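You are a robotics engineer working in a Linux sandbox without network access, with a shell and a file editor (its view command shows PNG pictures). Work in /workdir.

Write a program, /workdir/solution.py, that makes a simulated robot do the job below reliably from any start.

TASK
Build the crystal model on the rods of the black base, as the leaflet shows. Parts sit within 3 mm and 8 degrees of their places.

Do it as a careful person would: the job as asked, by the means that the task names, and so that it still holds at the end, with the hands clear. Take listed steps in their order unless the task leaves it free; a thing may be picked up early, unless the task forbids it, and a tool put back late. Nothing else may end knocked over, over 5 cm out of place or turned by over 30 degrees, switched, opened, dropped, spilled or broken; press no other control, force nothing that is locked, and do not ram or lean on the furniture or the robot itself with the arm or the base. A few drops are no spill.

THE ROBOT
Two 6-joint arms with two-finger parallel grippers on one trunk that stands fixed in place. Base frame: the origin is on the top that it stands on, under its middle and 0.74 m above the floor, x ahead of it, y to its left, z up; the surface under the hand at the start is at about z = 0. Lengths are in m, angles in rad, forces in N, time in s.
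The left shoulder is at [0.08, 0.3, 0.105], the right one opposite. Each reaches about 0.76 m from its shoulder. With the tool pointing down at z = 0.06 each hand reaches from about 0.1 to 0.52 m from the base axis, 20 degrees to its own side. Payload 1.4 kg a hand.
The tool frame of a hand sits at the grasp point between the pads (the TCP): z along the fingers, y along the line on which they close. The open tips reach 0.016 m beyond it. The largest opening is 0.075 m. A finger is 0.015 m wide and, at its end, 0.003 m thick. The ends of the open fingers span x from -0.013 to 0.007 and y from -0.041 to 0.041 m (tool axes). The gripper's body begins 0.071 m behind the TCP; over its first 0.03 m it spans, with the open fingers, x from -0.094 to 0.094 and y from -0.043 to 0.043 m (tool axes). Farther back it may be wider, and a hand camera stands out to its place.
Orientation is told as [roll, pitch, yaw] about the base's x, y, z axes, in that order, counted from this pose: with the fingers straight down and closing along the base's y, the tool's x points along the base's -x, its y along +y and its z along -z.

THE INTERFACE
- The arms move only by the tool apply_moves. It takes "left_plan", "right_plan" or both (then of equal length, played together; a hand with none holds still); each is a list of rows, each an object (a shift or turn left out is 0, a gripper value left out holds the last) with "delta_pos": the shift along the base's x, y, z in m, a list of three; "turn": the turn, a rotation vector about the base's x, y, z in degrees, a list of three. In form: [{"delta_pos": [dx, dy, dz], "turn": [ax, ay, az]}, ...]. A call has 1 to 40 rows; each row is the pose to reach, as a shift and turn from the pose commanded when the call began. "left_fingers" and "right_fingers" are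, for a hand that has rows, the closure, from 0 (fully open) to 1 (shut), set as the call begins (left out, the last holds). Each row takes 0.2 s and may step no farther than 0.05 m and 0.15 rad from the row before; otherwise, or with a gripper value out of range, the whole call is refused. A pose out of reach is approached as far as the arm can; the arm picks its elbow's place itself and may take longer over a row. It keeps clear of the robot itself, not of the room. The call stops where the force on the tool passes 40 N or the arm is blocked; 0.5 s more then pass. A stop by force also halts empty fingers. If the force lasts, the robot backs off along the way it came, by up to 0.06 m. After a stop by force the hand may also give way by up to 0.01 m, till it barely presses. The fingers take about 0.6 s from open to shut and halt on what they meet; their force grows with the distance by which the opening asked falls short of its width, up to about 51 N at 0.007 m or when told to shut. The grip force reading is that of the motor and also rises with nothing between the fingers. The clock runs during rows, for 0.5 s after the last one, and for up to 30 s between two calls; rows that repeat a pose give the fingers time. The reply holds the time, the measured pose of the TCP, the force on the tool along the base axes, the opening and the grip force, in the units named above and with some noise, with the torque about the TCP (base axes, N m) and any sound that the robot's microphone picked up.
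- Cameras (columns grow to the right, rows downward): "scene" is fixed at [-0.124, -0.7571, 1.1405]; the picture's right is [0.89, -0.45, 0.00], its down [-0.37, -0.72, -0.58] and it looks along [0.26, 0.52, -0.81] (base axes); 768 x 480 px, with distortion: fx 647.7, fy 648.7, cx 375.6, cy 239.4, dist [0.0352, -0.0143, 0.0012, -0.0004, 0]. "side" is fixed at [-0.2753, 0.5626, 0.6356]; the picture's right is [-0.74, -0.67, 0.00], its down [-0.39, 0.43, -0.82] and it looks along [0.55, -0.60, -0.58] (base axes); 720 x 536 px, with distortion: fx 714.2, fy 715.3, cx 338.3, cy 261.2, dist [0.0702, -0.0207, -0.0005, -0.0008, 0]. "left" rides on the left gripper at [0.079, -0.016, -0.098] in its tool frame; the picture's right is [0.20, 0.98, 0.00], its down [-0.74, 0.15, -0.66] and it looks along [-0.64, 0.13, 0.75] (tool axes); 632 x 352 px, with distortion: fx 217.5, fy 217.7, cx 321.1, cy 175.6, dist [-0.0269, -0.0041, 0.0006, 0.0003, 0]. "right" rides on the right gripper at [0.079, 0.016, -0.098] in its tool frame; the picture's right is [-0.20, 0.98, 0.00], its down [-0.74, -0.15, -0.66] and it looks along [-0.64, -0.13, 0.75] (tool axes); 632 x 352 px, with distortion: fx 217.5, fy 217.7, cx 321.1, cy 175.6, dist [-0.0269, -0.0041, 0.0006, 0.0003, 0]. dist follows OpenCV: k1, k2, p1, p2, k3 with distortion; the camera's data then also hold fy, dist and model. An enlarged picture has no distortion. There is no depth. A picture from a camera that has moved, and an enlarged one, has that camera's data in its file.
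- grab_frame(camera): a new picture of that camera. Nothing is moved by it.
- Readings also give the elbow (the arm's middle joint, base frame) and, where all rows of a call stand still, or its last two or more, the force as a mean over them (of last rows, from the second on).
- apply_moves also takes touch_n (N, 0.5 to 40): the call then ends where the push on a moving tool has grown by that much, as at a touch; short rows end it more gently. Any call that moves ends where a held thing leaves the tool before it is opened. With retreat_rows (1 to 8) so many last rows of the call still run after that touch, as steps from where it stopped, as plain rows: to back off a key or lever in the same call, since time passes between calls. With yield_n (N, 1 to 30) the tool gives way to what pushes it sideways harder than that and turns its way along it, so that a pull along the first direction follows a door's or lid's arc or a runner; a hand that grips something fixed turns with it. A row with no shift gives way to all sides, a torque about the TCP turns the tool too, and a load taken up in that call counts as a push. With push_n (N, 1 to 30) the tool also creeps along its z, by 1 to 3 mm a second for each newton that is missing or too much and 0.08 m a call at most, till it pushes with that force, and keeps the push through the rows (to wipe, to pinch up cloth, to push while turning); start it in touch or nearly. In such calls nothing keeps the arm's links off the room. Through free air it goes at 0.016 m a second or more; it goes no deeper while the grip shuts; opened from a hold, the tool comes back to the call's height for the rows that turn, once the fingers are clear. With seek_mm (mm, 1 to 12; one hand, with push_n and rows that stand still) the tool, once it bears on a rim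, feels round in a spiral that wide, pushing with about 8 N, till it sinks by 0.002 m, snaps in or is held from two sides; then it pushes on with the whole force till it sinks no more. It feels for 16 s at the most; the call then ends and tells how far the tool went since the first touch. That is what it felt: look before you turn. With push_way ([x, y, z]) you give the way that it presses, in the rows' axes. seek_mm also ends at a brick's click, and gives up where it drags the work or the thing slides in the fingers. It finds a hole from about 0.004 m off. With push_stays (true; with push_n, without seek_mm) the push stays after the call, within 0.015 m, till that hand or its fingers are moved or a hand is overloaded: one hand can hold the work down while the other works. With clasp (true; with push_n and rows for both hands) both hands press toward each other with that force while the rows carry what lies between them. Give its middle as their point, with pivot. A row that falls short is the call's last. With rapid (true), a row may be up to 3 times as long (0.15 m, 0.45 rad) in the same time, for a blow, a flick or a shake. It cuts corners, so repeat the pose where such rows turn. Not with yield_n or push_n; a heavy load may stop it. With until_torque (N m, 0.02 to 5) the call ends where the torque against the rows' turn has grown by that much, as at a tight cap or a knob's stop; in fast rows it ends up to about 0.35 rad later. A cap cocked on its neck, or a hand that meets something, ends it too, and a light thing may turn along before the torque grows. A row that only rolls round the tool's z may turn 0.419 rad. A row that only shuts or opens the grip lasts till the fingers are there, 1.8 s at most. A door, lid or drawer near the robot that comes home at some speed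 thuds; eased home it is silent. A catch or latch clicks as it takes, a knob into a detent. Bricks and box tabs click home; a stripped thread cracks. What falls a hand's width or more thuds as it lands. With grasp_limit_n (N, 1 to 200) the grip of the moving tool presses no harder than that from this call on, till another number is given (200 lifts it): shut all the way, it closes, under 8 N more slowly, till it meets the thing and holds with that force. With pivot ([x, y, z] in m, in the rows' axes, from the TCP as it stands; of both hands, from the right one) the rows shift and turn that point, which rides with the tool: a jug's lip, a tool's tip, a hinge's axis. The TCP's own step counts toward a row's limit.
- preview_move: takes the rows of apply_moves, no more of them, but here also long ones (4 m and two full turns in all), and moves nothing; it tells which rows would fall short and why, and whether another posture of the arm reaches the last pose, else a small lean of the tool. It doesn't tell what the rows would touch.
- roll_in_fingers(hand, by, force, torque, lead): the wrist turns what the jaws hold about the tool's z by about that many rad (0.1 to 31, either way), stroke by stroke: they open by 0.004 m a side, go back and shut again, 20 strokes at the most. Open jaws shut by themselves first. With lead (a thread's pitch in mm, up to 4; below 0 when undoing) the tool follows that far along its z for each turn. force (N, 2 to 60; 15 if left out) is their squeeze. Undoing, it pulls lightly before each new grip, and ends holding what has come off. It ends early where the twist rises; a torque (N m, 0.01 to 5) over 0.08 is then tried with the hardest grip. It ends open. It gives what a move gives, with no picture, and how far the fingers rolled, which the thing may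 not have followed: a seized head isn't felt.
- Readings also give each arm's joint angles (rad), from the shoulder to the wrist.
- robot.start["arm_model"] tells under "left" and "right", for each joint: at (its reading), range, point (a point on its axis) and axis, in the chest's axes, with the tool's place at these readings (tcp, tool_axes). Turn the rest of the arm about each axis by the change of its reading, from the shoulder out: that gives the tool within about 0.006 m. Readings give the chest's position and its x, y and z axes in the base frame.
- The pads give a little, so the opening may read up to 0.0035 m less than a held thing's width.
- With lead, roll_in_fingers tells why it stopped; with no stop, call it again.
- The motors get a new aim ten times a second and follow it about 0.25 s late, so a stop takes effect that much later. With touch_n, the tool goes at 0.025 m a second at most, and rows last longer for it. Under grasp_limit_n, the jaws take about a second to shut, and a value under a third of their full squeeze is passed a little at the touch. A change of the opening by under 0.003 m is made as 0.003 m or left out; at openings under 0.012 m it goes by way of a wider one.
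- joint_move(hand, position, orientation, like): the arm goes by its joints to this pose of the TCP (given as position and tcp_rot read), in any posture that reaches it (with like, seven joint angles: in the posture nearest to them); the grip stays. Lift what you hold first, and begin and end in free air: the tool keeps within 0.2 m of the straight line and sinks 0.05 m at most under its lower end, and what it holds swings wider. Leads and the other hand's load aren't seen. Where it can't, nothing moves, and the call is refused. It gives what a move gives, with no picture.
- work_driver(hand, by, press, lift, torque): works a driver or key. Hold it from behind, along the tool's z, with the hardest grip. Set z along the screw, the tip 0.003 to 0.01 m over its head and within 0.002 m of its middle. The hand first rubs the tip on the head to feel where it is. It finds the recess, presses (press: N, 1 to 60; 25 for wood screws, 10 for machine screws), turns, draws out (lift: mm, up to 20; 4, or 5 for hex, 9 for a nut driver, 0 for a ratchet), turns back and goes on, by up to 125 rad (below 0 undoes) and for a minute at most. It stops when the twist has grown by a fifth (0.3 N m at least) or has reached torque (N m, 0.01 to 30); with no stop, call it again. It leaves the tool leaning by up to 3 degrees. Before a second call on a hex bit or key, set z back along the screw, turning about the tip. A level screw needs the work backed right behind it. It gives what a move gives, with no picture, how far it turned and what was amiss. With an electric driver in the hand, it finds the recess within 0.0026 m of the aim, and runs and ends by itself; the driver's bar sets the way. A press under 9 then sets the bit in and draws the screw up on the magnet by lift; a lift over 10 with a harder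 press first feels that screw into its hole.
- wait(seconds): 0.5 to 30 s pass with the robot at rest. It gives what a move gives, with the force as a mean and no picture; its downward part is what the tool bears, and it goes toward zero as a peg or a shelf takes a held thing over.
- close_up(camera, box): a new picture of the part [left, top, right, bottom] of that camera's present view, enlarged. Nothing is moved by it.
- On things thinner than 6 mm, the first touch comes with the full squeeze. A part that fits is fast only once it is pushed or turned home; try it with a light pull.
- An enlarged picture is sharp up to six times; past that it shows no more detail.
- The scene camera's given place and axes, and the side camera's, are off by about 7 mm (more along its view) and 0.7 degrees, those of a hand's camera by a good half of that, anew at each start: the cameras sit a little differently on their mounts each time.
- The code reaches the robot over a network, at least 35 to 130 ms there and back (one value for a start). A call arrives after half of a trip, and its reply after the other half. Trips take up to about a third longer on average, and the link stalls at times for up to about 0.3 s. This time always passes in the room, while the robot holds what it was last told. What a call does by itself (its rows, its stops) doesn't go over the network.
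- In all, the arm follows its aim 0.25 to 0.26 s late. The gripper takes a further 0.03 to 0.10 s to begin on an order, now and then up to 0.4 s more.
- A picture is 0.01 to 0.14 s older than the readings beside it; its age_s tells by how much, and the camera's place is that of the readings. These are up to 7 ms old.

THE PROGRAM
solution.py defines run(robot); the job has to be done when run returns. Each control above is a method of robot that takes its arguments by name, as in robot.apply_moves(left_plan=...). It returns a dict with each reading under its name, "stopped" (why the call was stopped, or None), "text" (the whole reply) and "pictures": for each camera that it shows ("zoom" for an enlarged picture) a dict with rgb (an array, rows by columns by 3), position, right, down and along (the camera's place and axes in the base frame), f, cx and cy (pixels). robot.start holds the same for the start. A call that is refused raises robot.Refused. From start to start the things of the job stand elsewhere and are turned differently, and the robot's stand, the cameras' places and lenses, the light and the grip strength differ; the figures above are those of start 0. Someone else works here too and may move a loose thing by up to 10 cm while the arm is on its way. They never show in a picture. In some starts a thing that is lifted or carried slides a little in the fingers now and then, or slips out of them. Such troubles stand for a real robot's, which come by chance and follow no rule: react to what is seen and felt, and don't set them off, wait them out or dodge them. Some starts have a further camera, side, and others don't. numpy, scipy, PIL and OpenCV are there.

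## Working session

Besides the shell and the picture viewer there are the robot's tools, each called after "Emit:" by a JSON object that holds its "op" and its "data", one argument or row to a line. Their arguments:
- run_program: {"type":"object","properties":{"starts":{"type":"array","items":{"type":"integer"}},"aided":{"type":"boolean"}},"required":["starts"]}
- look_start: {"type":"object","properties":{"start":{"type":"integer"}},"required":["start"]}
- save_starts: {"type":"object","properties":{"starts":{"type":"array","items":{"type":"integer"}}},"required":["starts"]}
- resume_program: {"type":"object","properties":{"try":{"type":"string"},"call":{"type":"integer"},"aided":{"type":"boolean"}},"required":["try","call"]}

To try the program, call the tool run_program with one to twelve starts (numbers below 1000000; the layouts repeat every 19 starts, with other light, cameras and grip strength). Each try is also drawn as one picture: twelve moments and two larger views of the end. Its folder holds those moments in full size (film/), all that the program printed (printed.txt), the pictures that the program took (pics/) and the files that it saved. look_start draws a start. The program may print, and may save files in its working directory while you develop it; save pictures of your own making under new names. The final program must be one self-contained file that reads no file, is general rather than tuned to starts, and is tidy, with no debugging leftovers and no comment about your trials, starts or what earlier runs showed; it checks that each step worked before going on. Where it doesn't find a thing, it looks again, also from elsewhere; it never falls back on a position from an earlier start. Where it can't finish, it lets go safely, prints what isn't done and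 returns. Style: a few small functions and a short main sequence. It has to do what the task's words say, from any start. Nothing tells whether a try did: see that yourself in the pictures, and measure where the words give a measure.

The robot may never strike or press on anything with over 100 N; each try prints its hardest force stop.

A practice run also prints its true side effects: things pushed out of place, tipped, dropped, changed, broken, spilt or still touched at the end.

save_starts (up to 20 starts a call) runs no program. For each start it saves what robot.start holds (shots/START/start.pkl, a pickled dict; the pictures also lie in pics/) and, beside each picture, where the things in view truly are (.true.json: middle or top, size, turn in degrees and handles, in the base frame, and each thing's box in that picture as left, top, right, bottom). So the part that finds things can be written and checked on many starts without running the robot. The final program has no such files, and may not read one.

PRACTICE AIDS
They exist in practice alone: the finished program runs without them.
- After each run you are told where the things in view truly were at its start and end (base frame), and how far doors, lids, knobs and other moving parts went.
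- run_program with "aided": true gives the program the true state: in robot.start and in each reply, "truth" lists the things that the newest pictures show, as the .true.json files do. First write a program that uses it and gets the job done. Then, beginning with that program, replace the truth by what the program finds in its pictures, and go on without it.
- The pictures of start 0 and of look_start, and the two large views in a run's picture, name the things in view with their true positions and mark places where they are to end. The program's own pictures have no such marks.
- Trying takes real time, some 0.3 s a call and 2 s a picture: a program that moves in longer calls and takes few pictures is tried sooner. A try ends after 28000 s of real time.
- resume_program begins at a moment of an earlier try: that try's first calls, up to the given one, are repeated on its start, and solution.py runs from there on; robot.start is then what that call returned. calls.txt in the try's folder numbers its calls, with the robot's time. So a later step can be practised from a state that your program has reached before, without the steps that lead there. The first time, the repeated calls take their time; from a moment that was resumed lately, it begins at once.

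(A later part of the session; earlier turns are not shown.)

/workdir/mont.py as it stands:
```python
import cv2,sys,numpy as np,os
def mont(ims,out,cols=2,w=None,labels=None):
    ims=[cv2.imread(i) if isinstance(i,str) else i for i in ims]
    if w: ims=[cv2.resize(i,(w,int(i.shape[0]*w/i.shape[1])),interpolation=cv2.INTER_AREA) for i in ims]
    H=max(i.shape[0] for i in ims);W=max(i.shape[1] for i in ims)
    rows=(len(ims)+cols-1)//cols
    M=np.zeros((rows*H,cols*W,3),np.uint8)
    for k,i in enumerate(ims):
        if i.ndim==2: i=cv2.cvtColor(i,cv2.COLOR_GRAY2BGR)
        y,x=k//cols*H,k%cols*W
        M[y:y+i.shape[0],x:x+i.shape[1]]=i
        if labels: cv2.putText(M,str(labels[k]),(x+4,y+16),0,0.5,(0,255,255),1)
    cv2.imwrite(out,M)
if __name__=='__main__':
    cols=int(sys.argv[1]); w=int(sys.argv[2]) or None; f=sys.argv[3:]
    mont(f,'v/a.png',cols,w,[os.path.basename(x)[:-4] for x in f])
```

```bash
cd /workdir && cat src/i_hand.py src/j_main.py src/z_dev.py x3.py dv.py
```

```text
# ---------------------------------------------------------------- taking and setting down

SQUEEZE = 25


def carried(arm):
    """The held part, placed in the room."""
    p, R = arm.pose
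    return Part(arm.held.kind, p + R @ arm.held.centre, R @ arm.held.axis)


def holds(arm, kind):
    return abs(arm.opening - 2 * kind.radius + 0.0015) < 0.0045


def pick(scene, arm, part, p, R):
    """Take a part with the hand in this pose, corrected by a last look from just above it."""
    kind = part.kind
    scene.make_room(arm, p)
    arm.jaws(kind.gap, rows=1)
    scene.go(arm, scene.overhead(arm, p, R))
    arm.slide(p + 0.036 * UP, R, stride=0.02)
    seen, sure = see_loose(arm.look(part.box(0.014)), kind, part.centre)
    say('pick', kind.name, arm.name, 'at', part.centre, 'seen', seen and (seen.centre - part.centre) * 1000, sure, 'lean', np.degrees(np.arccos(-R[2, 2])).round())
    if not seen or norm(seen.centre - part.centre) > 0.012 or sure and abs(seen.axis @ part.axis) < 0.97:
        scene.parts.remove(part)
        scene.lost.append(part.centre)
        raise Trouble(f"the {kind.name} is no longer as it was")
    shift = (seen.centre - part.centre) * [1, 1, 0.6]
    p, part.centre = p + shift, part.centre + shift
    arm.settle(p + 0.012 * UP, R, 0.002, 3)
    arm.settle(p, R, 0.001, 4)
    arm.jaws(0, SQUEEZE, rows=5)
    say('gripped', arm.opening, (arm.pose[0] - p) * 1000)
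    scene.parts.remove(part)
    p, R = arm.pose
    arm.held = Part(kind, (part.centre - p) @ R * [1, 0, 1], part.axis @ R * np.sign(lean_axis(part.axis @ R)))
    for lift in (0.005, 0.01, 0.016) if not kind.ball else ():
        arm.slide(p + lift * UP, R)
    arm.slide(p + 0.035 * UP, R)
    scene.rise(arm)
    if not holds(arm, kind):
        raise Trouble(f"the {kind.name} is not in the fingers")


def lean_axis(axis):
    lean = lean_for(axis)
    return -axis[0] * np.sin(lean) - axis[2] * np.cos(lean)


def sink(arm, p, R, step, touch_below):
    """Lower the hand straight down to p in short steps; False if it meets something under that height."""
    pressed = 0
    for _ in range(int((arm.pose[0][2] - p[2]) / step) + 8):
        height = arm.pose[0][2]
        if height < p[2] + 0.0007:
            break
        asked = min(step, height - p[2] + 0.001)
        if not arm.slide(np.r_[p[:2], height - asked], R):
            raise Trouble("the hand was stopped")
        pressed = max(0, pressed + 0.85 * asked - height + arm.pose[0][2]) * (arm.pose[0][2] < touch_below)
        say('   sink', (arm.pose[0] - p) * 1000, 'pressed', round(pressed * 1000, 1), 'lag', (arm.pose[0] - forward(arm.side, arm.command + arm.offsets)[0]) * 1000, PX.last[arm.name + '_ft_force'])
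        if pressed > 0.005:
            return False
    return True


def let_go(scene, arm):
    """Open the fingers and lift the hand clear."""
    kind, arm.held = arm.held.kind, None
    arm.jaws(kind.gap, rows=2)
    p, R = arm.pose
    arm.slide(p + 0.02 * UP, R)
    scene.rise(arm)


def set_down(scene, arm, p, R):
    """Put the held part on the table and see how it has come to rest."""
    scene.make_room(arm, p)
    scene.go(arm, scene.overhead(arm, p, R))
    arm.settle(p + 0.012 * UP, R, 0.003)
    sink(arm, p - 0.003 * UP, R, 0.003, p[2] + 0.006)
    part = carried(arm)
    let_go(scene, arm)
    seen = inspect(scene, part.kind, part.centre, 2)
    say('set down', part.centre, part.axis, seen and (seen.centre, seen.axis))
    if seen:
        scene.parts.append(seen)
    else:
        scene.lost.append(part.centre)


# ---------------------------------------------------------------- threading

def fit_tip(view, guess):
    """Where the tip of an upright rod shows near the guess, and how clearly."""
    sight = unit(guess - view.p)
    side = unit(np.cross(sight, UP))
    angle, (hand, drop) = np.linspace(0.3, np.pi - 0.3, 10)[:, None], grid([-1, 1], np.linspace(0.001, 0.023, 12)).reshape(-1, 2).T[..., None]
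    normals = np.vstack([np.cos(angle) * side + np.sin(angle) * np.cross(side, sight), hand * side])
    shape = ROD_RADIUS * (normals - UP) - np.vstack([0 * angle, drop]) * UP

    def score(tips, scale):
        width = max(0.0012 * scale, 0.0003, 0.8 / view.scale(guess))
        colours, points = layer(view, None, width * view.scale(guess)), tips[:, None] + shape
        found = contrast(view, colours, points - width * normals, points + width * normals)
        return found.mean(-1) - 6 * norm(tips - guess) - 30 * abs((tips - guess) @ sight)

    return search(score, guess[None], 0.005, 10)


def gauge(scene, arm, tip):
    """Measure the held part against the rod from both hands' cameras; gives the tip's place for this arm."""
    part, rows, gaps, planes, bores = carried(arm), [], [], [], []
    for eye in arm, scene.other(arm):
        view = eye.look(np.vstack([part.box(0.008), Part(PURPLE, tip - 0.015 * UP).box(0.004)]))
        rod, rod_score = fit_tip(view, tip)
        sight = unit(part.centre - view.p)
        seen, score = fit_part(view, part.kind, np.r_[part.centre, part.axis][None], 0.008, 0.12 * (not part.kind.ball),
                               lambda c, a: 8 * abs((c - part.centre) @ sight) + 0.2 * abs((a - part.axis) @ sight))
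        bore = fit_bore(view, seen, 0.2) if part.kind.ball else (UP, 0)
        event('gauge', view=view, tip=tip, part=part, rod=rod, seen=seen, scores=(rod_score, score, bore[1]), bore=bore[0], eye=eye.name, arm=arm)
        say('   view', eye.name, 'rod', (rod - tip) * 1000, 'part', (seen.centre - part.centre) * 1000, np.round([rod_score, score, bore[1]], 2))
        if rod_score < 0.2 or score < 0.25:
            raise Trouble("the rod or the part is not in sight")
        sight = unit(seen.centre - view.p)
        side = unit(np.cross(sight, UP))
        rows += [10 * side, np.cross(side, sight)]
        gaps += [row @ (seen.centre - rod) for row in rows[-2:]]
        planes.append(np.cross(seen.axis, sight))
        bores.append(bore)
        if eye is arm:
            centre = seen.centre - sight * (sight @ (seen.centre - part.centre))
    axis, clarity = max(bores, key=lambda b: b[1]) if part.kind.ball else (unit(np.cross(*planes)), 1)
    p, R = arm.pose
    arm.held.centre = (centre - p) @ R
    if clarity > 0.3:
        arm.held.axis = axis @ R * np.sign(axis[2])
    return centre - np.linalg.lstsq(np.array(rows), np.array(gaps), rcond=None)[0]


def aligned(arm, R, mouth):
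    """The hand pose near the axes R that has the held part upright with its lower mouth at this point."""
    axis = R @ arm.held.axis
    R = turn(unit(np.cross(axis, UP)) * np.arccos(min(axis[2], 1))) @ R
    return mouth + arm.held.kind.half * UP - R @ arm.held.centre, R


def post_watcher(scene, arm, rod):
    """Bring the other hand's camera to where it sees the rod's tip from the side, across this hand's view."""
    watcher, target = scene.other(arm), scene.tip(rod) + 0.01 * UP
    q, sights = scene.viewpoints(watcher, target, (0.19, 0.33), rows=(50, 115), count=8000)
    level, own = unit(sights * [1, 1, 0]), unit((target - arm.camera(arm.q)[0]) * [1, 1, 0])
    others = np.array([scene.tip(k) for k in range(5) if k != rod]) - target
    in_line = np.maximum(1 - abs(np.cross(level, UP) @ others.T).min(1) / 0.022, 0)
    cost = 3 * (level @ own) ** 2 + 3 * abs(sights[:, 2] + 0.35) + 2 * in_line + 3 * norm(watcher.camera(q)[0] - target)
    scene.go(watcher, *q[np.argsort(cost + 0.1 * norm(q - watcher.q))[:10]])
    sight = unit(target - watcher.camera(watcher.q)[0])
    say('watcher', len(q), 'elev', np.degrees(np.arcsin(-sight[2])).round(), 'cos', round(unit(sight * [1, 1, 0]) @ own, 2), 'dist', norm(watcher.camera(watcher.q)[0] - target).round(3))


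def thread(scene, arm, rod):
    """Lead the held part down over the rod and leave it there."""
    kind, tip = arm.held.kind, scene.tip(rod)
    poses = [aligned(arm, R, tip) for R in hand_axes(HEADINGS, np.full(len(HEADINGS), lean_for(arm.held.axis)))]
    p, R = map(np.array, zip(*poses))
    cost, depth = approaches(scene, arm, kind, rod, R, tip - p)
    if not np.isfinite(cost.min()):
        raise Trouble(f"the {kind.name} cannot be threaded as it is held")
    R, depth = R[cost.argmin()], depth[cost.argmin()]
    say('thread', kind.name, rod, 'cost', cost.min().round(2), 'heading', np.degrees(HEADINGS[cost.argmin()]).round(), 'depth', depth.round(3), 'of', (tip[2] - seat(scene, rod)).round(3))
    scene.make_room(arm, tip)
    scene.go(arm, scene.overhead(arm, *aligned(arm, R, tip + HOVER * UP)))
    arm.slide(*aligned(arm, R, tip + (HOVER + 0.004) * UP), stride=0.02)
    post_watcher(scene, arm, rod)
    for attempt in range(4):
        for _ in range(5):
            arm.settle(*aligned(arm, R, tip + HOVER * UP), 0.0012, 4)
            before, axis = tip - carried(arm).centre, arm.held.axis
            tip = gauge(scene, arm, tip)
            change, tilt = tip - carried(arm).centre - before, norm(arm.held.axis - axis)
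            say('gauge', 'change', change * 1000, 'tilt', np.degrees(tilt).round(1), 'tip', (tip - scene.tip(rod)) * 1000, 'held', arm.held.centre * 1000)
            if norm(change[:2]) < 0.001 and abs(change[2]) < 0.003 and tilt < 0.04:
                break
        p, R = aligned(arm, R, tip)
        sink(arm, p + 0.003 * UP, R, 0.004, 0)
        for _ in range(6):
            if norm((arm.pose[0] - p)[:2]) > 0.0005:
                arm.slide(np.r_[p[:2], arm.pose[0][2]], R)
        if sink(arm, p - 0.012 * UP, R, 0.002, p[2] + 0.003) or arm.pose[0][2] < p[2] - 0.009:
            break
        say('MISSED', (arm.pose[0] - p) * 1000)
        event('miss', views=[a.look(carried(arm).box(0.02)) for a in (arm, scene.other(arm))])
        arm.slide(p + HOVER * UP, R)
    else:
        raise Trouble(f"the {kind.name} would not go on the rod")
    went = sink(arm, p - depth * UP, R, 0.006, p[2])
    say('lowered', went, (arm.pose[0] - p) * 1000)
    event('low', views=[a.look(carried(arm).box(0.03)) for a in (arm, scene.other(arm))])
    part = Part(kind, np.r_[scene.tip(rod)[:2], seat(scene, rod) + kind.half])
    part.rod = rod
    scene.parts.append(part)
    let_go(scene, arm)
    event('done', part=part, views=[a.look(part.box(0.03)) for a in (arm, scene.other(arm))], scene=scene)


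# ---------------------------------------------------------------- the job

def restock(scene, kind):
    """Look for parts that have gone astray, and all over the table if none of this kind is at hand."""
    if scene.lost:
        near = norm(TABLE[:, None, :2] - np.array(scene.lost)[:, :2]).min(1) < 0.13
        scene.lost = []
        take_stock(scene, survey(scene, TABLE[near]))
    if not loose(scene, kind):
        take_stock(scene, survey(scene, TABLE))
    if not loose(scene, kind):
        raise Trouble(f"no {kind.name} was found")


def loose(scene, kind):
    return [part for part in scene.parts if part.kind is kind and part.rod is None]


def add_part(scene, kind, rod):
    """Take the handiest part of a kind to the rod, or else set one down where it is handier."""
    restock(scene, kind)
    tables = {arm: lean_costs(scene, arm, kind, rod) for arm in scene.arms}
    maps = {part: scene.relief(skip_part=part) for part in loose(scene, kind)}
    part, (_, arm, *grasp) = min(((part, best_grasp(part, maps[part], tables)) for part in maps), key=lambda o: o[1][0])
    if arm:
        pick(scene, arm, part, *grasp)
        return thread(scene, arm, rod)
    part, (_, arm, grasp, place) = min(((part, best_relay(scene, part, maps[part], tables)) for part in maps), key=lambda o: o[1][0])
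    if not arm:
        raise Trouble(f"no {kind.name} can be taken")
    say('relay', part.centre, part.axis, place[0])
    pick(scene, arm, part, *grasp)
    set_down(scene, arm, *place)


def get_ready(scene):
    scene.base = first_look(scene)
    scene.leaflet = scene.base[:3] + 0.05 * X
    views = calibrate_on_base(scene)
    say('base', scene.base, *[(np.degrees(a.offsets).round(1), (a.mount_error*1000).round(1)) for a in scene.arms])
    scene.leaflet = find_leaflet(views, scene.base)
    event('cal', scene=scene, views=views)
    more = survey(scene, TABLE)
    views += more
    scene.boards = find_boards(scene, views)
    event('survey', scene=scene, views=more)
    take_stock(scene, views)
    event('stock', scene=scene)


# ================================================================ development only
import pickle as _pk, time as _time, traceback as _tb
np.set_printoptions(precision=4, suppress=True, linewidth=220)
class Proxy:
    def __init__(s, robot): s.r = robot; s.start = robot.start; s.Refused = robot.Refused; s.n = 0; s.truth = robot.start.get('truth'); s.t = 0; s.last = robot.start; s.calls = []
    def __getattr__(s, name):
        def call(**k):
            s.n += 1
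            r = getattr(s.r, name)(**k)
            if r.get('truth') and r.get('pictures'): s.truth = r['truth']
            if 'time_s' in r: s.t = r['time_s']
            if 'left_position' in r: s.last = r
            if r.get('stopped'): say('STOPPED', r['stopped'])
            if 'sound' in r.get('text', '').lower() or 'heard' in r.get('text', '').lower(): say('SOUND', [l for l in r['text'].split('\n') if 'sound' in l.lower() or 'heard' in l.lower()])
            for p in r.get('pictures', {}).values(): p['call'] = s.n; p['truth'] = r.get('truth')
            s.calls.append((s.n, name, k, {a: (b if a != 'pictures' else {c: {x: y for x, y in p.items() if x != 'rgb'} for c, p in b.items()}) for a, b in r.items()}))
            return r
        return call
PX = None; EVENTS = []; _T0 = _time.time()
def say(*a):
    with open('out.txt', 'a') as f: print(f'[{PX.n} {PX.t:.0f}s cpu{_time.process_time():.0f} real{_time.time()-_T0:.0f}]', *a, file=f)
_vi = View.__init__
def _view_init(s, arm, picture):
    _vi(s, arm, picture); s.meta = {k: v for k, v in picture.items() if k != 'rgb'}
View.__init__ = _view_init
def _flat(o):
    if isinstance(o, View): return dict(VIEW=o.meta, arm=o.arm.name, opening=o.opening, p=o.p.copy(), R=o.R.copy())
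    if isinstance(o, Arm): return dict(ARM=o.name, q=o.q, offsets=o.offsets, mount=o.mount_error, opening=o.opening)
    if isinstance(o, (list, tuple)): return [_flat(a) for a in o]
    if isinstance(o, dict): return {k: _flat(a) for k, a in o.items()}
    if isinstance(o, np.ndarray): return o.copy()
    if type(o).__name__ in ('Part', 'Scene'): return {'TYPE': type(o).__name__, **_flat(vars(o))}
    if type(o).__name__ == 'Kind': return o.name
    return o
def event(tag, **k): EVENTS.append(dict(tag=tag, call=PX.n, t=PX.t, **_flat(k)))
def dump(): _pk.dump(dict(events=EVENTS, calls=PX.calls, start={k: v for k, v in PX.start.items() if k != 'pictures'}), open('log.pkl', 'wb'))
def wrap(main):
    def run(robot):
        global PX
        PX = Proxy(robot)
        try: main(PX)
        except Exception: say(_tb.format_exc()); print(_tb.format_exc()[-600:])
        finally: say('end'); dump()
    return run
def main(robot):
    scene = Scene(robot)
    get_ready(scene)
    corners = sorted(range(1, 5), key=lambda rod: -scene.tip(rod)[0])
    for kind, rods in (ORANGE, [0]), (PURPLE, [0]), (GREEN, corners[:2]):
        for rod in rods:
            count = len([p for p in scene.parts if p.rod == rod])
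            for _ in range(3):
                if len([p for p in scene.parts if p.rod == rod]) == count: add_part(scene, kind, rod)
run = wrap(main)
import pickle,time,sys,glob,os
for f in sorted(glob.glob('/workdir/src/[a-y]_*.py')): exec(compile(open(f).read(),f,'exec'))
from mont import mont
np.set_printoptions(precision=4,suppress=True,linewidth=200)
class Fake: pass
def say(*a): pass
def event(*a,**k): pass
def img(v,k=1): 
    a=np.ascontiguousarray(v.rgb[...,::-1].clip(0,255).astype(np.uint8)); return a if k==1 else cv2.resize(a,None,fx=k,fy=k,interpolation=cv2.INTER_CUBIC)
def dots(im,v,P,col=(0,0,255),k=1,r=0):
    for u in v.pixels(np.reshape(P,(-1,3))):
        if np.abs(u).max()<5000: cv2.circle(im,tuple(int(round(a)) for a in (u+0.5)*k-0.5),r,col,-1)
    return im
import json
class Log:
    def __init__(s,run):
        s.dir=run if os.path.isdir(run) else glob.glob(f'/workdir/runs/{run}*')[0]
        d=pickle.load(open(s.dir+'/log.pkl','rb')); s.events=d['events']; s.calls=d['calls']; s.start=d['start']
        s.n=int(s.dir.split('start')[1].strip('/')); rb=Fake(); rb.start=s.start; s.scene=Scene(rb); s.arm={a.name:a for a in s.scene.arms}
        s.files=dict(zip([c[0] for c in s.calls if c[3].get('pictures')],[f for f in sorted(glob.glob(s.dir+'/pics/*.png'),key=lambda f:int(os.path.basename(f).split('_')[0])) if not os.path.basename(f).startswith('000')]))
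        s.truth0={}
        for f in glob.glob(f'/workdir/shots/{s.n%19}/pics/*.true.json'):
            for t in json.load(open(f))['things']: s.truth0[(t['name'],tuple(t['centre']))]=t
        s.truth0=list(s.truth0.values())
        for e in s.events:
            if 'scene' in e: s.use(e); break
    def use(s,e):
        c=e['scene']; s.scene.base=c['base']; s.scene.leaflet=c['leaflet']; s.scene.boards=c['boards']
        for a in c['arms']:
            A=s.arm[a['ARM']]; A.offsets=a['offsets']; A.mount_error=a['mount']; A.read=a['q']-a['offsets']; A.opening=a['opening']
        s.scene.parts=[s.part(p) for p in c['parts']]
    def part(s,p):
        P=Part.__new__(Part); P.__dict__.update({k:v for k,v in p.items() if k!='TYPE'}); P.kind={k.name:k for k in KINDS}[p['kind']]; return P
    def view(s,d,logged=False):
        m=d['VIEW']; f=[s.files[m['call']]]
        a=s.arm[d['arm']]; a.opening=d['opening']; v=View(a,dict(m,rgb=cv2.imread(f[0])[...,::-1].copy())); v.meta=m; v.truth=m.get('truth')
        if logged: v.p,v.R=d['p'],d['R']
        return v
    def ev(s,tag): return [e for e in s.events if e['tag']==tag]
PICOFF=0
```

```bash
cd /workdir && ls runs runs/010_start28 | head -70; cat runs/010_start28/out.txt | cut -c1-200 | head -190
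```

```text
runs:
002_start6
003_start6
004_start24
004_start32
005_start32
005_start40
006_start32
007_start24
008_start19
008_start20
008_start21
008_start22
008_start23
008_start26
009_start19
009_start20
009_start21
009_start23
009_start26
009_start27
009_start29
009_start31
009_start33
009_start36
010_start22
010_start28
010_start30
010_start35

runs/010_start28:
calls.txt
film
film.png
log.pkl
out.txt
pics
printed.txt
solution.py
[52 111s cpu21 real162] base [ 0.3686 -0.044   0.      0.      0.     -0.1478] (array([-0.5,  0.9, -0.7,  3.1,  1.6, -4.5]), array([ -6.2,  -3.7,   4.6, -18.2,   2.6,   5. ])) (array([-0. ,  0.5,  0.1
[96 185s cpu26 real256] inspect orange spacer 0.94 [0.29  0.254 0.028] (array([0.2898, 0.2551, 0.0375]), array([ 0.0135, -0.0045,  0.9999]))
[98 189s cpu27 real261] inspect purple ball 0.88 [0.236 0.048 0.022] (array([0.236 , 0.05  , 0.0163]), array([-0.0002, -0.0109,  0.9999]))
[101 196s cpu28 real268] inspect green ball 0.92 [ 0.326 -0.23   0.022] (array([ 0.3244, -0.2275,  0.0294]), array([ 0.0152, -0.0029,  0.9999]))
[103 198s cpu28 real271] inspect green ball 0.9 [ 0.362 -0.44   0.022] (array([ 0.3665, -0.4417,  0.0152]), array([-0.0083,  0.0271,  0.9996]))
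[105 200s cpu29 real275] inspect green ball 0.89 [ 0.446 -0.304  0.022] (array([ 0.4518, -0.3013,  0.0145]), array([-0.0221,  0.0152,  0.9996]))
[107 203s cpu29 real278] inspect green ball 0.88 [0.176 0.244 0.022] (array([0.175 , 0.2434, 0.021 ]), array([ 0.0168, -0.0117,  0.9998]))
[109 205s cpu30 real282] inspect green ball 0.88 [ 0.436 -0.214  0.022] (array([ 0.4392, -0.2118,  0.0141]), array([-0.0151, -0.0053,  0.9999]))
[111 208s cpu30 real286] inspect green ball 0.88 [0.252 0.134 0.022] (array([0.2517, 0.1349, 0.0206]), array([ 0.0032, -0.0138,  0.9999]))
[113 210s cpu30 real289] inspect green ball 0.87 [0.476 0.274 0.022] (array([0.4802, 0.2744, 0.0149]), array([-0.0113,  0.0039,  0.9999]))
[115 212s cpu31 real292] inspect green ball 0.83 [0.446 0.182 0.022] (array([0.4475, 0.1796, 0.0145]), array([-0.0014,  0.0088,  1.    ]))
[117 215s cpu32 real298] inspect white spacer 0.67 [ 0.372  -0.25    0.0405] (array([ 0.3732, -0.2507,  0.0405]), array([-0.0042,  0.0084,  1.    ]))
[119 217s cpu33 real301] inspect white spacer 0.64 [0.382  0.192  0.0405] (array([0.3809, 0.1903, 0.0409]), array([0.002 , 0.0053, 1.    ]))
[123 221s cpu34 real307] inspect white spacer 0.64 [0.382  0.13   0.0405] (array([0.3812, 0.1305, 0.041 ]), array([-0.0005, -0.0018,  1.    ]))
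[125 223s cpu34 real310] inspect white spacer 0.59 [ 0.374  -0.31    0.0405] (array([ 0.3743, -0.3094,  0.0402]), array([-0.0024,  0.0104,  0.9999]))
[129 228s cpu35 real316] pick orange spacer left at [0.2898 0.2551 0.0375] seen [ 1.5346  0.2282 -0.7033] True lean 20.0
[132 233s cpu35 real323] gripped 0.0122 [ 0.0046 -0.7459 -1.0807]
[137 238s cpu35 real331] thread orange spacer 0 cost 0.0 heading -50.0 depth 0.076 of 0.076
[141 247s cpu35 real344] watcher 84 elev 23.0 cos -0.09 dist 0.272
[146 250s cpu36 real350]    view left rod [ 0.116   0.9872 -0.5174] part [ 0.0449  0.8229 -0.6883] [0.82 0.48 0.  ]
[147 250s cpu36 real351]    view right rod [-0.9309 -0.8779 -2.7027] part [-0.7985 -0.1708 -1.9895] [0.68 0.35 0.  ]
[147 250s cpu36 real351] gauge change [ 0.3321 -0.0482 -0.5908] tilt 0.9 tip [ 0.3683  0.7816 -1.271 ] held [ 2.0005  0.5647 15.1962]
[148 251s cpu36 real353]    sink [-0.277  -0.2851 14.5584] pressed 0.0 lag [-0.7806 -1.1345 -3.9984] [1.7, -2.0, 1.3]
[149 252s cpu36 real354]    sink [ 0.1137 -0.4746 13.5792] pressed 0.0 lag [-0.6917 -1.5819 -0.9743] [1.1, -1.4, 0.6]
[150 253s cpu36 real355]    sink [ 0.3979  1.5039 12.7292] pressed 0.0 lag [-0.2983 -0.0712  2.1728] [2.1, -2.2, 0.9]
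[151 254s cpu36 real356]    sink [-0.6691 -0.1655 11.0504] pressed 0.0 lag [-0.9534 -0.2504  4.4954] [2.9, -2.4, 2.8]
[152 254s cpu36 real358]    sink [1.0799 1.2548 8.1806] pressed 0.0 lag [0.1537 0.9738 5.6269] [-5.2, 5.7, -4.1]
[153 255s cpu36 real359]    sink [ 0.9575 -0.2977  0.9394] pressed 0 lag [1.1637 0.6198 2.3967] [0.5, -1.0, 0.5]
[154 256s cpu36 real360]    sink [-0.1455 -0.3593 -6.3567] pressed 0 lag [ 1.0617  0.2104 -2.9389] [4.3, -3.6, 2.2]
[155 257s cpu36 real363]    sink [-0.3092 -0.1186  4.7834] pressed 0 lag [ 0.8165  0.0229 -4.7598] [3.5, -4.0, 1.1]
[156 257s cpu36 real364]    sink [-0.4136 -0.0138  2.1084] pressed 0 lag [ 0.3979  0.015  -5.4333] [3.1, -3.9, 1.0]
[157 258s cpu36 real365]    sink [0.0619 0.3922 0.0303] pressed 0 lag [ 0.4552  0.4116 -5.5115] [4.0, -4.1, 1.3]
[158 259s cpu36 real366]    sink [-0.1164 -0.0244 59.6289] pressed 0.7 lag [ 0.3419  0.383  -3.9005] [6.0, -6.0, 2.6]
[159 260s cpu36 real367]    sink [-0.8022 -0.71   56.6405] pressed 2.8 lag [-0.4772 -0.3085 -0.8836] [0.6, 0.3, -0.2]
[160 260s cpu36 real369]    sink [ 0.2459  0.3986 48.9684] pressed 0.2 lag [-0.2117  0.0682 -2.5481] [3.0, -3.7, 1.9]
[161 261s cpu36 real370]    sink [-0.3419 -0.4725 43.1838] pressed 0 lag [-0.5662 -0.3907 -2.3315] [2.3, -2.9, 1.9]
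[162 262s cpu36 real371]    sink [ 0.047  -0.178  39.1082] pressed 1.0 lag [-0.5334 -0.5523 -0.4083] [-0.2, 1.4, 0.2]
[163 263s cpu36 real372]    sink [ 0.4093  0.6256 31.5907] pressed 0 lag [-0.1034  0.0519 -1.9264] [3.6, -3.0, 1.6]
[164 264s cpu36 real373]    sink [ 0.3969  0.2539 24.9188] pressed 0 lag [ 0.2836  0.3161 -2.5984] [3.1, -2.6, 1.2]
[165 264s cpu36 real374]    sink [ 0.3963  0.2552 21.6978] pressed 1.9 lag [0.6682 0.5846 0.1791] [2.3, -1.6, 0.0]
[166 265s cpu36 real376]    sink [ 0.087   0.3748 14.997 ] pressed 0.3 lag [ 0.7826  0.9292 -0.5279] [1.4, -2.1, 1.4]
[167 266s cpu36 real377]    sink [-0.4027 -0.2126 10.0705] pressed 0.5 lag [0.3915 0.7034 0.5372] [3.1, -2.1, 1.4]
[168 267s cpu36 real378]    sink [-0.0325  0.5884  4.2334] pressed 0 lag [0.3749 1.2734 0.6934] [-1.6, 2.1, -1.3]
[169 268s cpu36 real379]    sink [ 0.1726 -0.006   3.1289] pressed 3.3 lag [0.5545 1.2599 4.8283] [0.1, -1.4, 1.6]
[170 268s cpu36 real380]    sink [ 0.1668 -0.0983  0.8244] pressed 4.5 lag [0.754  1.1255 6.6545] [-0.4, 0.0, 1.2]
[171 269s cpu36 real382]    sink [ 0.1422  0.0186 -0.6617] pressed 4.6 lag [0.9142 1.1244 6.9948] [-2.5, 2.4, 1.1]
[171 269s cpu36 real382] lowered True [  0.1422   0.0186 -76.6617]
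[183 281s cpu38 real402] pick purple ball left at [0.236  0.05   0.0163] seen [-0.1845 -2.3613 -0.8519] True lean 20.0
[191 290s cpu38 real412] gripped 0.0314 [-1.3725  1.1335 -2.701 ]
[193 293s cpu38 real416] thread purple ball 0 cost 0.0 heading -50.0 depth 0.029 of 0.029
[196 301s cpu39 real429] watcher 72 elev 19.0 cos -0.12 dist 0.267
[201 304s cpu39 real436]    view left rod [ 0.7901  1.5626 -0.4697] part [ 0.52   -0.3819 -0.2011] [0.77 0.66 0.2 ]
[202 304s cpu39 real438]    view right rod [-0.9107  0.129  -1.0095] part [-1.6041  0.7973 -0.6696] [0.7  0.34 0.11]
[202 304s cpu39 real438] gauge change [ 1.6414  0.8211 -1.0469] tilt 0.0 tip [ 1.7295  0.7933 -0.9066] held [-4.1351  0.0487  4.72  ]
[207 308s cpu40 real445]    view left rod [ 0.1004  0.4441 -0.2265] part [ 0.262   0.0085 -0.4355] [0.79 0.64 0.19]
[208 308s cpu40 real447]    view right rod [-1.7683  0.7939 -0.7976] part [-1.7773  0.8937 -0.8286] [0.7  0.34 0.13]
[208 308s cpu40 real447] gauge change [ 0.1744  0.1576 -0.0511] tilt 0.0 tip [ 1.9064  1.1741 -1.1888] held [-3.8958  0.1963  4.8754]
[209 310s cpu40 real448]    sink [-0.2252  2.0251 10.3881] pressed 0 lag [ 0.4926  1.6456 -4.8633] [2.6, -3.0, 1.0]
[210 310s cpu40 real450]    sink [ 0.3087 -1.1809  9.0621] pressed 0.0 lag [ 0.7915  0.4868 -2.2157] [5.1, -5.7, 3.0]
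[211 311s cpu40 real451]    sink [-0.6961 -0.9472  2.8407] pressed 0 lag [ 0.1118 -0.4803 -4.4082] [4.2, -3.4, 2.6]
[212 312s cpu40 real452]    sink [-0.7205  0.6591 -0.6982] pressed 0 lag [-0.5987  0.1702 -4.0899] [2.8, -3.3, 0.7]
[214 314s cpu40 real454]    sink [-0.2135  0.5298 11.9994] pressed 0.1 lag [-0.8099  0.3279 -4.4081] [2.5, -4.0, 1.0]
[215 314s cpu40 real455]    sink [ 0.19   -0.2768 11.658 ] pressed 1.5 lag [-0.6321  0.064  -2.7562] [4.4, -4.6, 1.9]
[216 315s cpu40 real456]    sink [ 0.574  -0.0759  9.4671] pressed 1.0 lag [-0.065  -0.0034 -2.94  ] [1.6, -2.3, 0.8]
[217 316s cpu40 real458]    sink [0.0751 0.2358 8.3958] pressed 1.6 lag [ 0.0033  0.24   -2.0059] [1.8, -3.2, 1.3]
[218 317s cpu40 real459]    sink [-0.602  -0.5449  7.8101] pressed 2.7 lag [-0.6025 -0.3003 -0.5921] [-1.1, 0.3, -0.8]
[219 317s cpu40 real460]    sink [-0.6145  0.2521  6.7309] pressed 3.3 lag [-1.2151 -0.0509  0.3294] [2.1, -2.4, 1.6]
[220 318s cpu40 real462]    sink [-0.519   0.0618  6.0452] pressed 4.4 lag [-1.7301  0.0039  1.6418] [0.8, -0.9, 0.7]
[221 319s cpu40 real463]    sink [-0.5232  0.56    4.3521] pressed 4.4 lag [-2.2401  0.5459  1.9469] [1.0, -0.9, 0.7]
[222 320s cpu40 real464]    sink [-0.1381  0.3671  2.3471] pressed 4.1 lag [-2.3678  0.8969  1.9388] [0.9, -1.2, 1.9]
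[223 320s cpu40 real465]    sink [-0.3389  0.5723 -0.1473] pressed 3.3 lag [-2.6935  1.4529  1.4415] [1.5, -2.7, 1.0]
[224 321s cpu40 real466]    sink [0.3295 0.258  9.7194] pressed 0 lag [-2.3356  1.6763  0.3048] [0.3, -1.4, 1.8]
[225 322s cpu40 real468]    sink [-0.3597 -0.0143  3.1285] pressed 0 lag [-2.6674  1.6414 -0.2929] [1.5, -2.2, 1.1]
[226 323s cpu40 real469]    sink [-0.2726 -0.0017 -0.2733] pressed 0.1 lag [-2.9307  1.6295  0.428 ] [-0.2, -1.6, 2.5]
[226 323s cpu40 real469] lowered True [ -0.2726  -0.0017 -29.2733]
[237 334s cpu43 real489] pick green ball left at [0.4802 0.2744 0.0149] seen [-1.5906  0.7797  1.972 ] True lean 30.0
[240 339s cpu43 real495] gripped 0.0347 [-0.2809  0.1832 -3.2877]
[242 342s cpu43 real499] thread green ball 4 cost 0.39 heading -50.0 depth 0.083 of 0.121
[246 354s cpu44 real515] watcher 141 elev 19.0 cos -0.23 dist 0.245
[248 354s cpu44 real519]    view left rod [-0.1223 -0.4459  0.2576] part [-0.1512 -0.4747  0.4438] [0.7  0.61 0.2 ]
[249 354s cpu44 real520]    view right rod [ 0.5941 -0.7492 -1.0131] part [ 1.2114 -0.6919 -0.2497] [0.66 0.41 0.17]
[249 354s cpu44 real520] gauge change [-0.3862  0.3781 -0.4454] tilt 0.0 tip [-0.54   -0.0945 -0.0003] held [-4.3837 -0.4244  4.0422]
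[250 356s cpu44 real522]    sink [-0.6712 -0.2949  1.2199] pressed 0 lag [-0.2445  2.2976 -3.7267] [2.4, -1.1, 1.0]
[251 357s cpu44 real523]    sink [ 0.392  -0.9708 -4.832 ] pressed 0 lag [ 0.1852  1.2937 -7.5958] [5.7, -3.6, 2.7]
[255 360s cpu44 real528]    sink [-0.0513  0.7809 10.9042] pressed 1.4 lag [-0.2926  1.9175 -4.8289] [0.9, -0.9, 1.3]
[256 361s cpu44 real529]    sink [-0.5236 -0.0137 10.9948] pressed 3.2 lag [-0.8296  1.919  -2.7365] [-4.2, 4.9, -3.4]
[257 362s cpu44 real530]    sink [-0.0377  0.2735 11.1797] pressed 5.1 lag [-0.877   2.1981 -0.5414] [-1.9, 2.7, -1.6]
[257 362s cpu44 real530] MISSED [-0.0377  0.2735 -0.8203]
[265 366s cpu45 real540]    view left rod [1.7121 0.8792 1.1641] part [ 0.1176  0.1938 -0.108 ] [0.71 0.58 0.23]
[266 366s cpu45 real541]    view right rod [ 1.1395 -0.7534 -0.4175] part [ 0.9263 -1.07   -1.9578] [0.67 0.41 0.15]
[266 366s cpu45 real541] gauge change [0.7622 1.3873 1.4573] tilt 0.0 tip [0.3324 1.4929 1.3532] held [-4.2624 -0.2108  4.0932]
[271 370s cpu45 real548]    view left rod [0.8633 0.6465 0.346 ] part [ 0.0339  0.0367 -0.    ] [0.7  0.59 0.18]
[272 370s cpu46 real550]    view right rod [ 0.7479 -1.3043 -2.1362] part [ 0.757  -0.9595 -2.0208] [0.65 0.41 0.16]
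[272 370s cpu46 real550] gauge change [ 0.5927  0.8073 -0.0057] tilt 0.0 tip [0.9575 2.3382 1.3483] held [-4.2558 -0.1615  4.0885]
[273 370s cpu46 real551]    view left rod [ 0.2002 -0.16    0.3726] part [ 0.0044 -0.048  -0.0233] [0.7  0.58 0.18]
[274 370s cpu47 real553]    view right rod [ 0.5749 -1.3988 -2.6056] part [ 0.8458 -0.9576 -1.9587] [0.67 0.41 0.16]
[274 370s cpu47 real553] gauge change [-0.008   0.0572 -0.1728] tilt 0.0 tip [0.9252 2.3715 1.1679] held [-4.2543 -0.1955  4.0965]
[275 372s cpu47 real555]    sink [-0.9396 -0.1714  7.9548] pressed 0 lag [ 0.0062 -1.3985 -6.126 ] [3.1, -3.2, 1.7]
[276 373s cpu47 real556]    sink [-1.0209  0.7216  4.5048] pressed 0 lag [-1.03   -0.6643 -5.5735] [3.8, -3.0, 2.5]
[277 374s cpu47 real558]    sink [ 0.868  -0.6061  1.4242] pressed 0.0 lag [-0.174  -1.2671 -4.6695] [1.8, -2.6, 2.6]
[278 375s cpu47 real559]    sink [-0.1511 -0.2695 -2.6128] pressed 0 lag [-0.3092 -1.543  -6.2443] [1.3, -1.5, 0.1]
[279 376s cpu47 real561]    sink [-0.5201  0.1822 10.9088] pressed 0.2 lag [-0.8126 -1.3725 -5.7081] [6.1, -5.2, 2.9]
[280 376s cpu47 real562]    sink [-0.3178 -0.0188  9.2907] pressed 0.3 lag [-1.149  -1.3798 -5.3322] [2.4, -3.3, 0.9]
[281 377s cpu47 real564]    sink [-0.0056 -0.1414  8.7584] pressed 1.5 lag [-1.1741 -1.5069 -3.8647] [3.3, -3.2, 2.0]
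[282 378s cpu47 real565]    sink [ 0.1857 -0.0351  8.3726] pressed 2.8 lag [-1.0023 -1.5308 -2.249 ] [1.4, -1.3, 0.1]
[283 379s cpu47 real567]    sink [ 0.1819 -0.119   7.7939] pressed 3.9 lag [-0.8278 -1.644  -0.8295] [-0.3, -0.8, -1.0]
[284 380s cpu47 real569]    sink [-0.6062 -0.799   7.008 ] pressed 4.8 lag [-1.4362 -2.441   0.3818] [-3.3, 3.0, -3.1]
[285 380s cpu47 real570]    sink [ 0.275  -0.4114  6.9006] pressed 6.4 lag [-1.1544 -2.8565  2.2709] [-1.4, -0.5, -0.2]
[285 380s cpu47 real570] MISSED [ 0.275  -0.4114 -5.0994]
[290 382s cpu47 real577]    view left rod [ 0.2839  0.5086 -0.1198] part [ 0.0729 -0.0183  0.1646] [0.67 0.58 0.2 ]
[291 382s cpu47 real578]    view right rod [ 0.7423 -1.341  -2.2816] part [ 1.0593 -0.8014 -0.9133] [0.66 0.41 0.16]
[291 382s cpu47 real578] gauge change [ 0.2344  0.5043 -1.0137] tilt 0.0 tip [1.2342 2.8561 0.3178] held [-4.3881 -0.1519  3.9828]
[292 384s cpu47 real580]    sink [ 0.4363 -0.2643  7.3403] pressed 0 lag [-1.0601 -1.7593  0.1512] [1.8, -2.7, 1.1]
[293 384s cpu47 real581]    sink [ 0.5253 -0.4516 -4.3357] pressed 0 lag [-0.4119 -2.31   -7.4573] [5.8, -5.2, 1.9]
[300 390s cpu47 real590]    sink [ 0.8221 -0.5149 21.1218] pressed 0.0 lag [ 0.4323 -1.6656  5.062 ] [0.9, -0.8, 1.3]
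[301 391s cpu47 real592]    sink [ 0.0117 -0.0947 19.286 ] pressed 0 lag [ 0.4836 -1.7869  5.2329] [-1.1, 0.0, -0.2]
[302 391s cpu47 real593]    sink [-0.7416  0.6429 12.0906] pressed 0 lag [-0.1973 -1.1906  0.0648] [2.2, -1.9, 2.1]
[303 392s cpu47 real594]    sink [ 0.1101 -0.6188  5.9471] pressed 0 lag [-0.028  -1.8616 -4.0576] [3.6, -2.8, 1.8]
[304 393s cpu47 real596]    sink [ 0.1921 -0.6092  3.2641] pressed 0 lag [ 0.1574 -2.4642 -4.7315] [3.5, -3.1, 0.8]
[305 394s cpu47 real598]    sink [-0.2637 -1.1171  1.5162] pressed 0 lag [-0.1076 -3.5806 -4.4646] [5.5, -3.6, 3.0]
[306 394s cpu47 real600]    sink [ 0.0084 -0.5072 -0.9496] pressed 0 lag [-0.105  -4.0777 -4.9326] [2.9, -1.7, 0.7]
[307 395s cpu47 real602]    sink [ 0.2216 -0.1294 67.5318] pressed 2.3 lag [ 0.0698 -4.1686 -1.7728] [1.6, -0.2, -0.6]
[308 396s cpu47 real603]    sink [ 0.3007 -0.2127 62.2545] pressed 2.1 lag [ 0.3557 -4.3731 -1.0666] [3.2, -2.3, 1.6]
[309 397s cpu47 real605]    sink [ 0.2985 -0.5067 60.4534] pressed 5.4 lag [ 0.6419 -4.8738  3.1167] [2.4, -2.1, 1.1]
[309 397s cpu47 real605] lowered False [  0.2985  -0.5067 -22.8684]
[312 398s cpu47 real609] SOUND ['heard: thud']
[321 410s cpu50 real627] pick green ball right at [ 0.4392 -0.2118  0.0141] seen [ 0.5091 -1.0629  0.4099] True lean 30.0
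[325 416s cpu50 real633] gripped 0.0344 [ 0.658   0.0855 -0.5948]
[327 419s cpu50 real638] thread green ball 3 cost 0.36 heading 40.0 depth 0.086 of 0.121
[330 426s cpu50 real649] watcher 152 elev 21.0 cos -0.28 dist 0.257
[333 428s cpu51 real653]    view right rod [ 0.239  -0.6475 -0.1905] part [0.2117 0.3187 0.2588] [0.65 0.69 0.12]
[334 428s cpu51 real656]    view left rod [ 1.8391 -0.1268  1.4103] part [ 0.8096 -0.313   2.0644] [0.72 0.45 0.22]
[334 428s cpu51 real656] gauge change [ 1.1611 -0.2943 -0.8792] tilt 0.0 tip [ 1.1926 -0.0824 -0.5375] held [-2.0705  0.1436  5.9572]
[339 432s cpu52 real663]    view right rod [ 0.9414 -1.4591  0.0449] part [-0.0754 -0.0234 -0.2079] [0.63 0.68 0.11]
[340 432s cpu52 real665]    view left rod [ 0.7966 -0.5706  1.7853] part [ 0.9055 -0.0433  0.9724] [0.7  0.44 0.21]
[340 432s cpu52 real665] gauge change [ 0.2708 -1.8842  0.4959] tilt 0.0 tip [ 1.384  -1.9925 -0.2477] held [-1.9028  0.1746  6.0999]
[345 435s cpu52 real671]    view right rod [-0.0633  0.4011  0.2072] part [0.1877 0.3199 0.0027] [0.63 0.68 0.11]
[346 435s cpu53 real673]    view left rod [ 1.06   -0.0777  0.8078] part [ 0.526  -0.1491  0.9298] [0.71 0.43 0.22]
[346 435s cpu53 real673] gauge change [ 0.4218  0.487  -0.0518] tilt 0.0 tip [ 1.7545 -1.3298 -0.1838] held [-2.0228  0.3421  6.0334]
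[347 437s cpu53 real675]    sink [-1.223  -0.9807  6.4452] pressed 0 lag [-0.3953  0.7227 -4.4323] [2.9, 2.9, 1.5]
[348 438s cpu53 real676]    sink [-0.8607 -0.7037  2.1401] pressed 0 lag [-1.2807  0.0119 -4.763 ] [2.3, 2.0, 1.7]
[349 438s cpu53 real677]    sink [ 0.5465 -0.1     0.1423] pressed 0.0 lag [-0.7505 -0.0945 -3.6435] [5.5, 3.4, 3.1]
[356 444s cpu53 real687]    sink [-0.1527  0.8692 14.2575] pressed 2.0 lag [-3.8006 -0.76   -2.5553] [-0.6, -1.2, -1.3]
[357 445s cpu53 real688]    sink [ 1.6527  0.4084 14.8809] pressed 4.3 lag [-2.1589 -0.3498  0.0814] [3.5, 2.3, 2.4]
[358 446s cpu53 real689]    sink [ 1.6505  0.6052 14.5779] pressed 5.7 lag [-0.5106  0.2492  1.8002] [0.1, 1.2, 1.6]
[358 446s cpu53 real689] MISSED [1.6505 0.6052 2.5779]
[363 448s cpu53 real696]    view right rod [-0.2306 -0.3847 -0.5773] part [ 0.1253 -0.1659  0.0986] [0.63 0.69 0.12]
[364 448s cpu53 real698]    view left rod [ 0.6193 -0.3087  1.065 ] part [ 0.6165 -0.3258  1.6357] [0.71 0.43 0.22]
[364 448s cpu53 real698] gauge change [ 0.0071 -0.0004 -0.705 ] tilt 0.0 tip [ 1.8998 -1.4884 -0.7962] held [-2.0708  0.1322  5.9542]
[365 449s cpu53 real699]    sink [ 0.5643  0.3653 14.4685] pressed 0.0 lag [-0.6444 -0.0331  3.98  ] [1.2, 0.9, 1.0]
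[366 450s cpu53 real701]    sink [-0.622   0.4881  7.1582] pressed 0 lag [-1.2098  0.4873  0.6804] [2.0, 0.8, 1.8]
[367 451s cpu53 real702]    sink [-0.6671  0.4623  2.467 ] pressed 0 lag [-1.8471  0.9684 -0.01  ] [2.1, 0.8, 1.4]
[368 452s cpu53 real703]    sink [ 0.1472 -0.2571 -5.2475] pressed 0 lag [-1.6663  0.734  -4.2618] [2.8, 2.4, 0.9]
[369 452s cpu53 real705]    sink [0.0518 0.04   9.4524] pressed 1.4 lag [-1.6235  0.7685 -2.57  ] [2.1, 1.9, 2.6]
[370 453s cpu53 real706]    sink [0.0622 0.0477 7.1452] pressed 0.8 lag [-1.5416  0.827  -2.8806] [1.4, 1.5, 1.2]
[371 454s cpu53 real708]    sink [ 0.1262 -0.1668  4.165 ] pressed 0 lag [-1.4282  0.6529 -3.8516] [3.1, 1.5, 2.1]
[372 455s cpu53 real709]    sink [-0.459   0.518   3.9661] pressed 1.5 lag [-1.9036  1.1612 -2.0455] [1.1, 0.4, 0.4]
[373 455s cpu53 real710]    sink [ 0.1175 -0.4636  3.6664] pressed 2.9 lag [-1.7918  0.6973 -0.3417] [2.0, 1.6, 1.4]
[374 456s cpu53 real712]    sink [ 0.101  -0.1794  1.7624] pressed 2.7 lag [-1.6905  0.5169 -0.2416] [1.6, 1.0, 1.6]
[375 457s cpu53 real713]    sink [ 0.0013 -0.08    1.3857] pressed 4.0 lag [-1.6894  0.4356  1.3857] [-2.3, -0.2, -0.8]
[376 458s cpu53 real715]    sink [-0.2037 -0.2803  0.9879] pressed 5.3 lag [-1.8802  0.1621  2.9897] [1.0, 0.9, 1.6]
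[377 458s cpu53 real716]    sink [ 0.05   -0.4009 70.4215] pressed 0.5 lag [-1.7612 -0.2011  4.3906] [0.7, 0.0, 2.2]
[378 459s cpu53 real718]    sink [-0.3064 -0.0446 63.642 ] pressed 0 lag [-1.9731 -0.1954  3.6125] [0.5, -0.4, 1.6]
[379 460s cpu53 real720]    sink [-0.5552 -0.2726 58.3341] pressed 0 lag [-2.4455 -0.4217  4.3008] [0.1, 0.1, 2.4]
[380 461s cpu53 real721]    sink [-0.5085 -0.3993 53.2542] pressed 0.0 lag [-2.8632 -0.77    5.2202] [0.2, -0.5, 3.8]
[381 462s cpu53 real723]    sink [-0.2649 -0.619  47.9518] pressed 0 lag [-3.0117 -1.3249  5.9085] [1.4, 0.3, 4.4]
[382 462s cpu53 real725]    sink [-0.9492 -0.0948 38.6041] pressed 0 lag [-3.8255 -1.3496  2.5458] [0.0, -0.9, 1.1]
[383 463s cpu53 real727]    sink [-0.693  -0.021  31.7586] pressed 0 lag [-4.431  -1.3155  1.6641] [0.9, 0.1, 2.0]
[384 464s cpu53 real729]    sink [-0.8314  0.0597 28.0659] pressed 1.4 lag [-5.203  -1.2137  3.9581] [-0.9, -0.3, 2.2]
[385 465s cpu53 real731]    sink [-0.4119 -0.6667 19.4435] pressed 0 lag [-5.5012 -1.8075  1.3055] [0.1, 1.7, 2.8]
[386 466s cpu53 real732]    sink [-0.937  -0.0083 15.0454] pressed 0.7 lag [-6.3864 -1.7869  2.9083] [-1.3, 0.1, 0.3]
[387 466s cpu53 real734]    sink [-0.562  -0.5252  7.7616] pressed 0 lag [-6.8754 -2.2523  1.6285] [-0.8, -0.2, 3.3]
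[388 467s cpu53 real736]    sink [-0.7963 -0.2624  1.6292] pressed 0 lag [-7.5322 -2.4541  1.362 ] [-0.5, -1.1, 2.3]
[389 468s cpu53 real738]    sink [-0.9231 -0.1868 -4.6514] pressed 0 lag [-8.3672 -2.5971 -2.398 ] [-0.4, 0.1, 1.3]
[389 468s cpu53 real738] lowered True [ -0.9231  -0.1868 -90.6869]
[396 471s cpu54 real746] end
```

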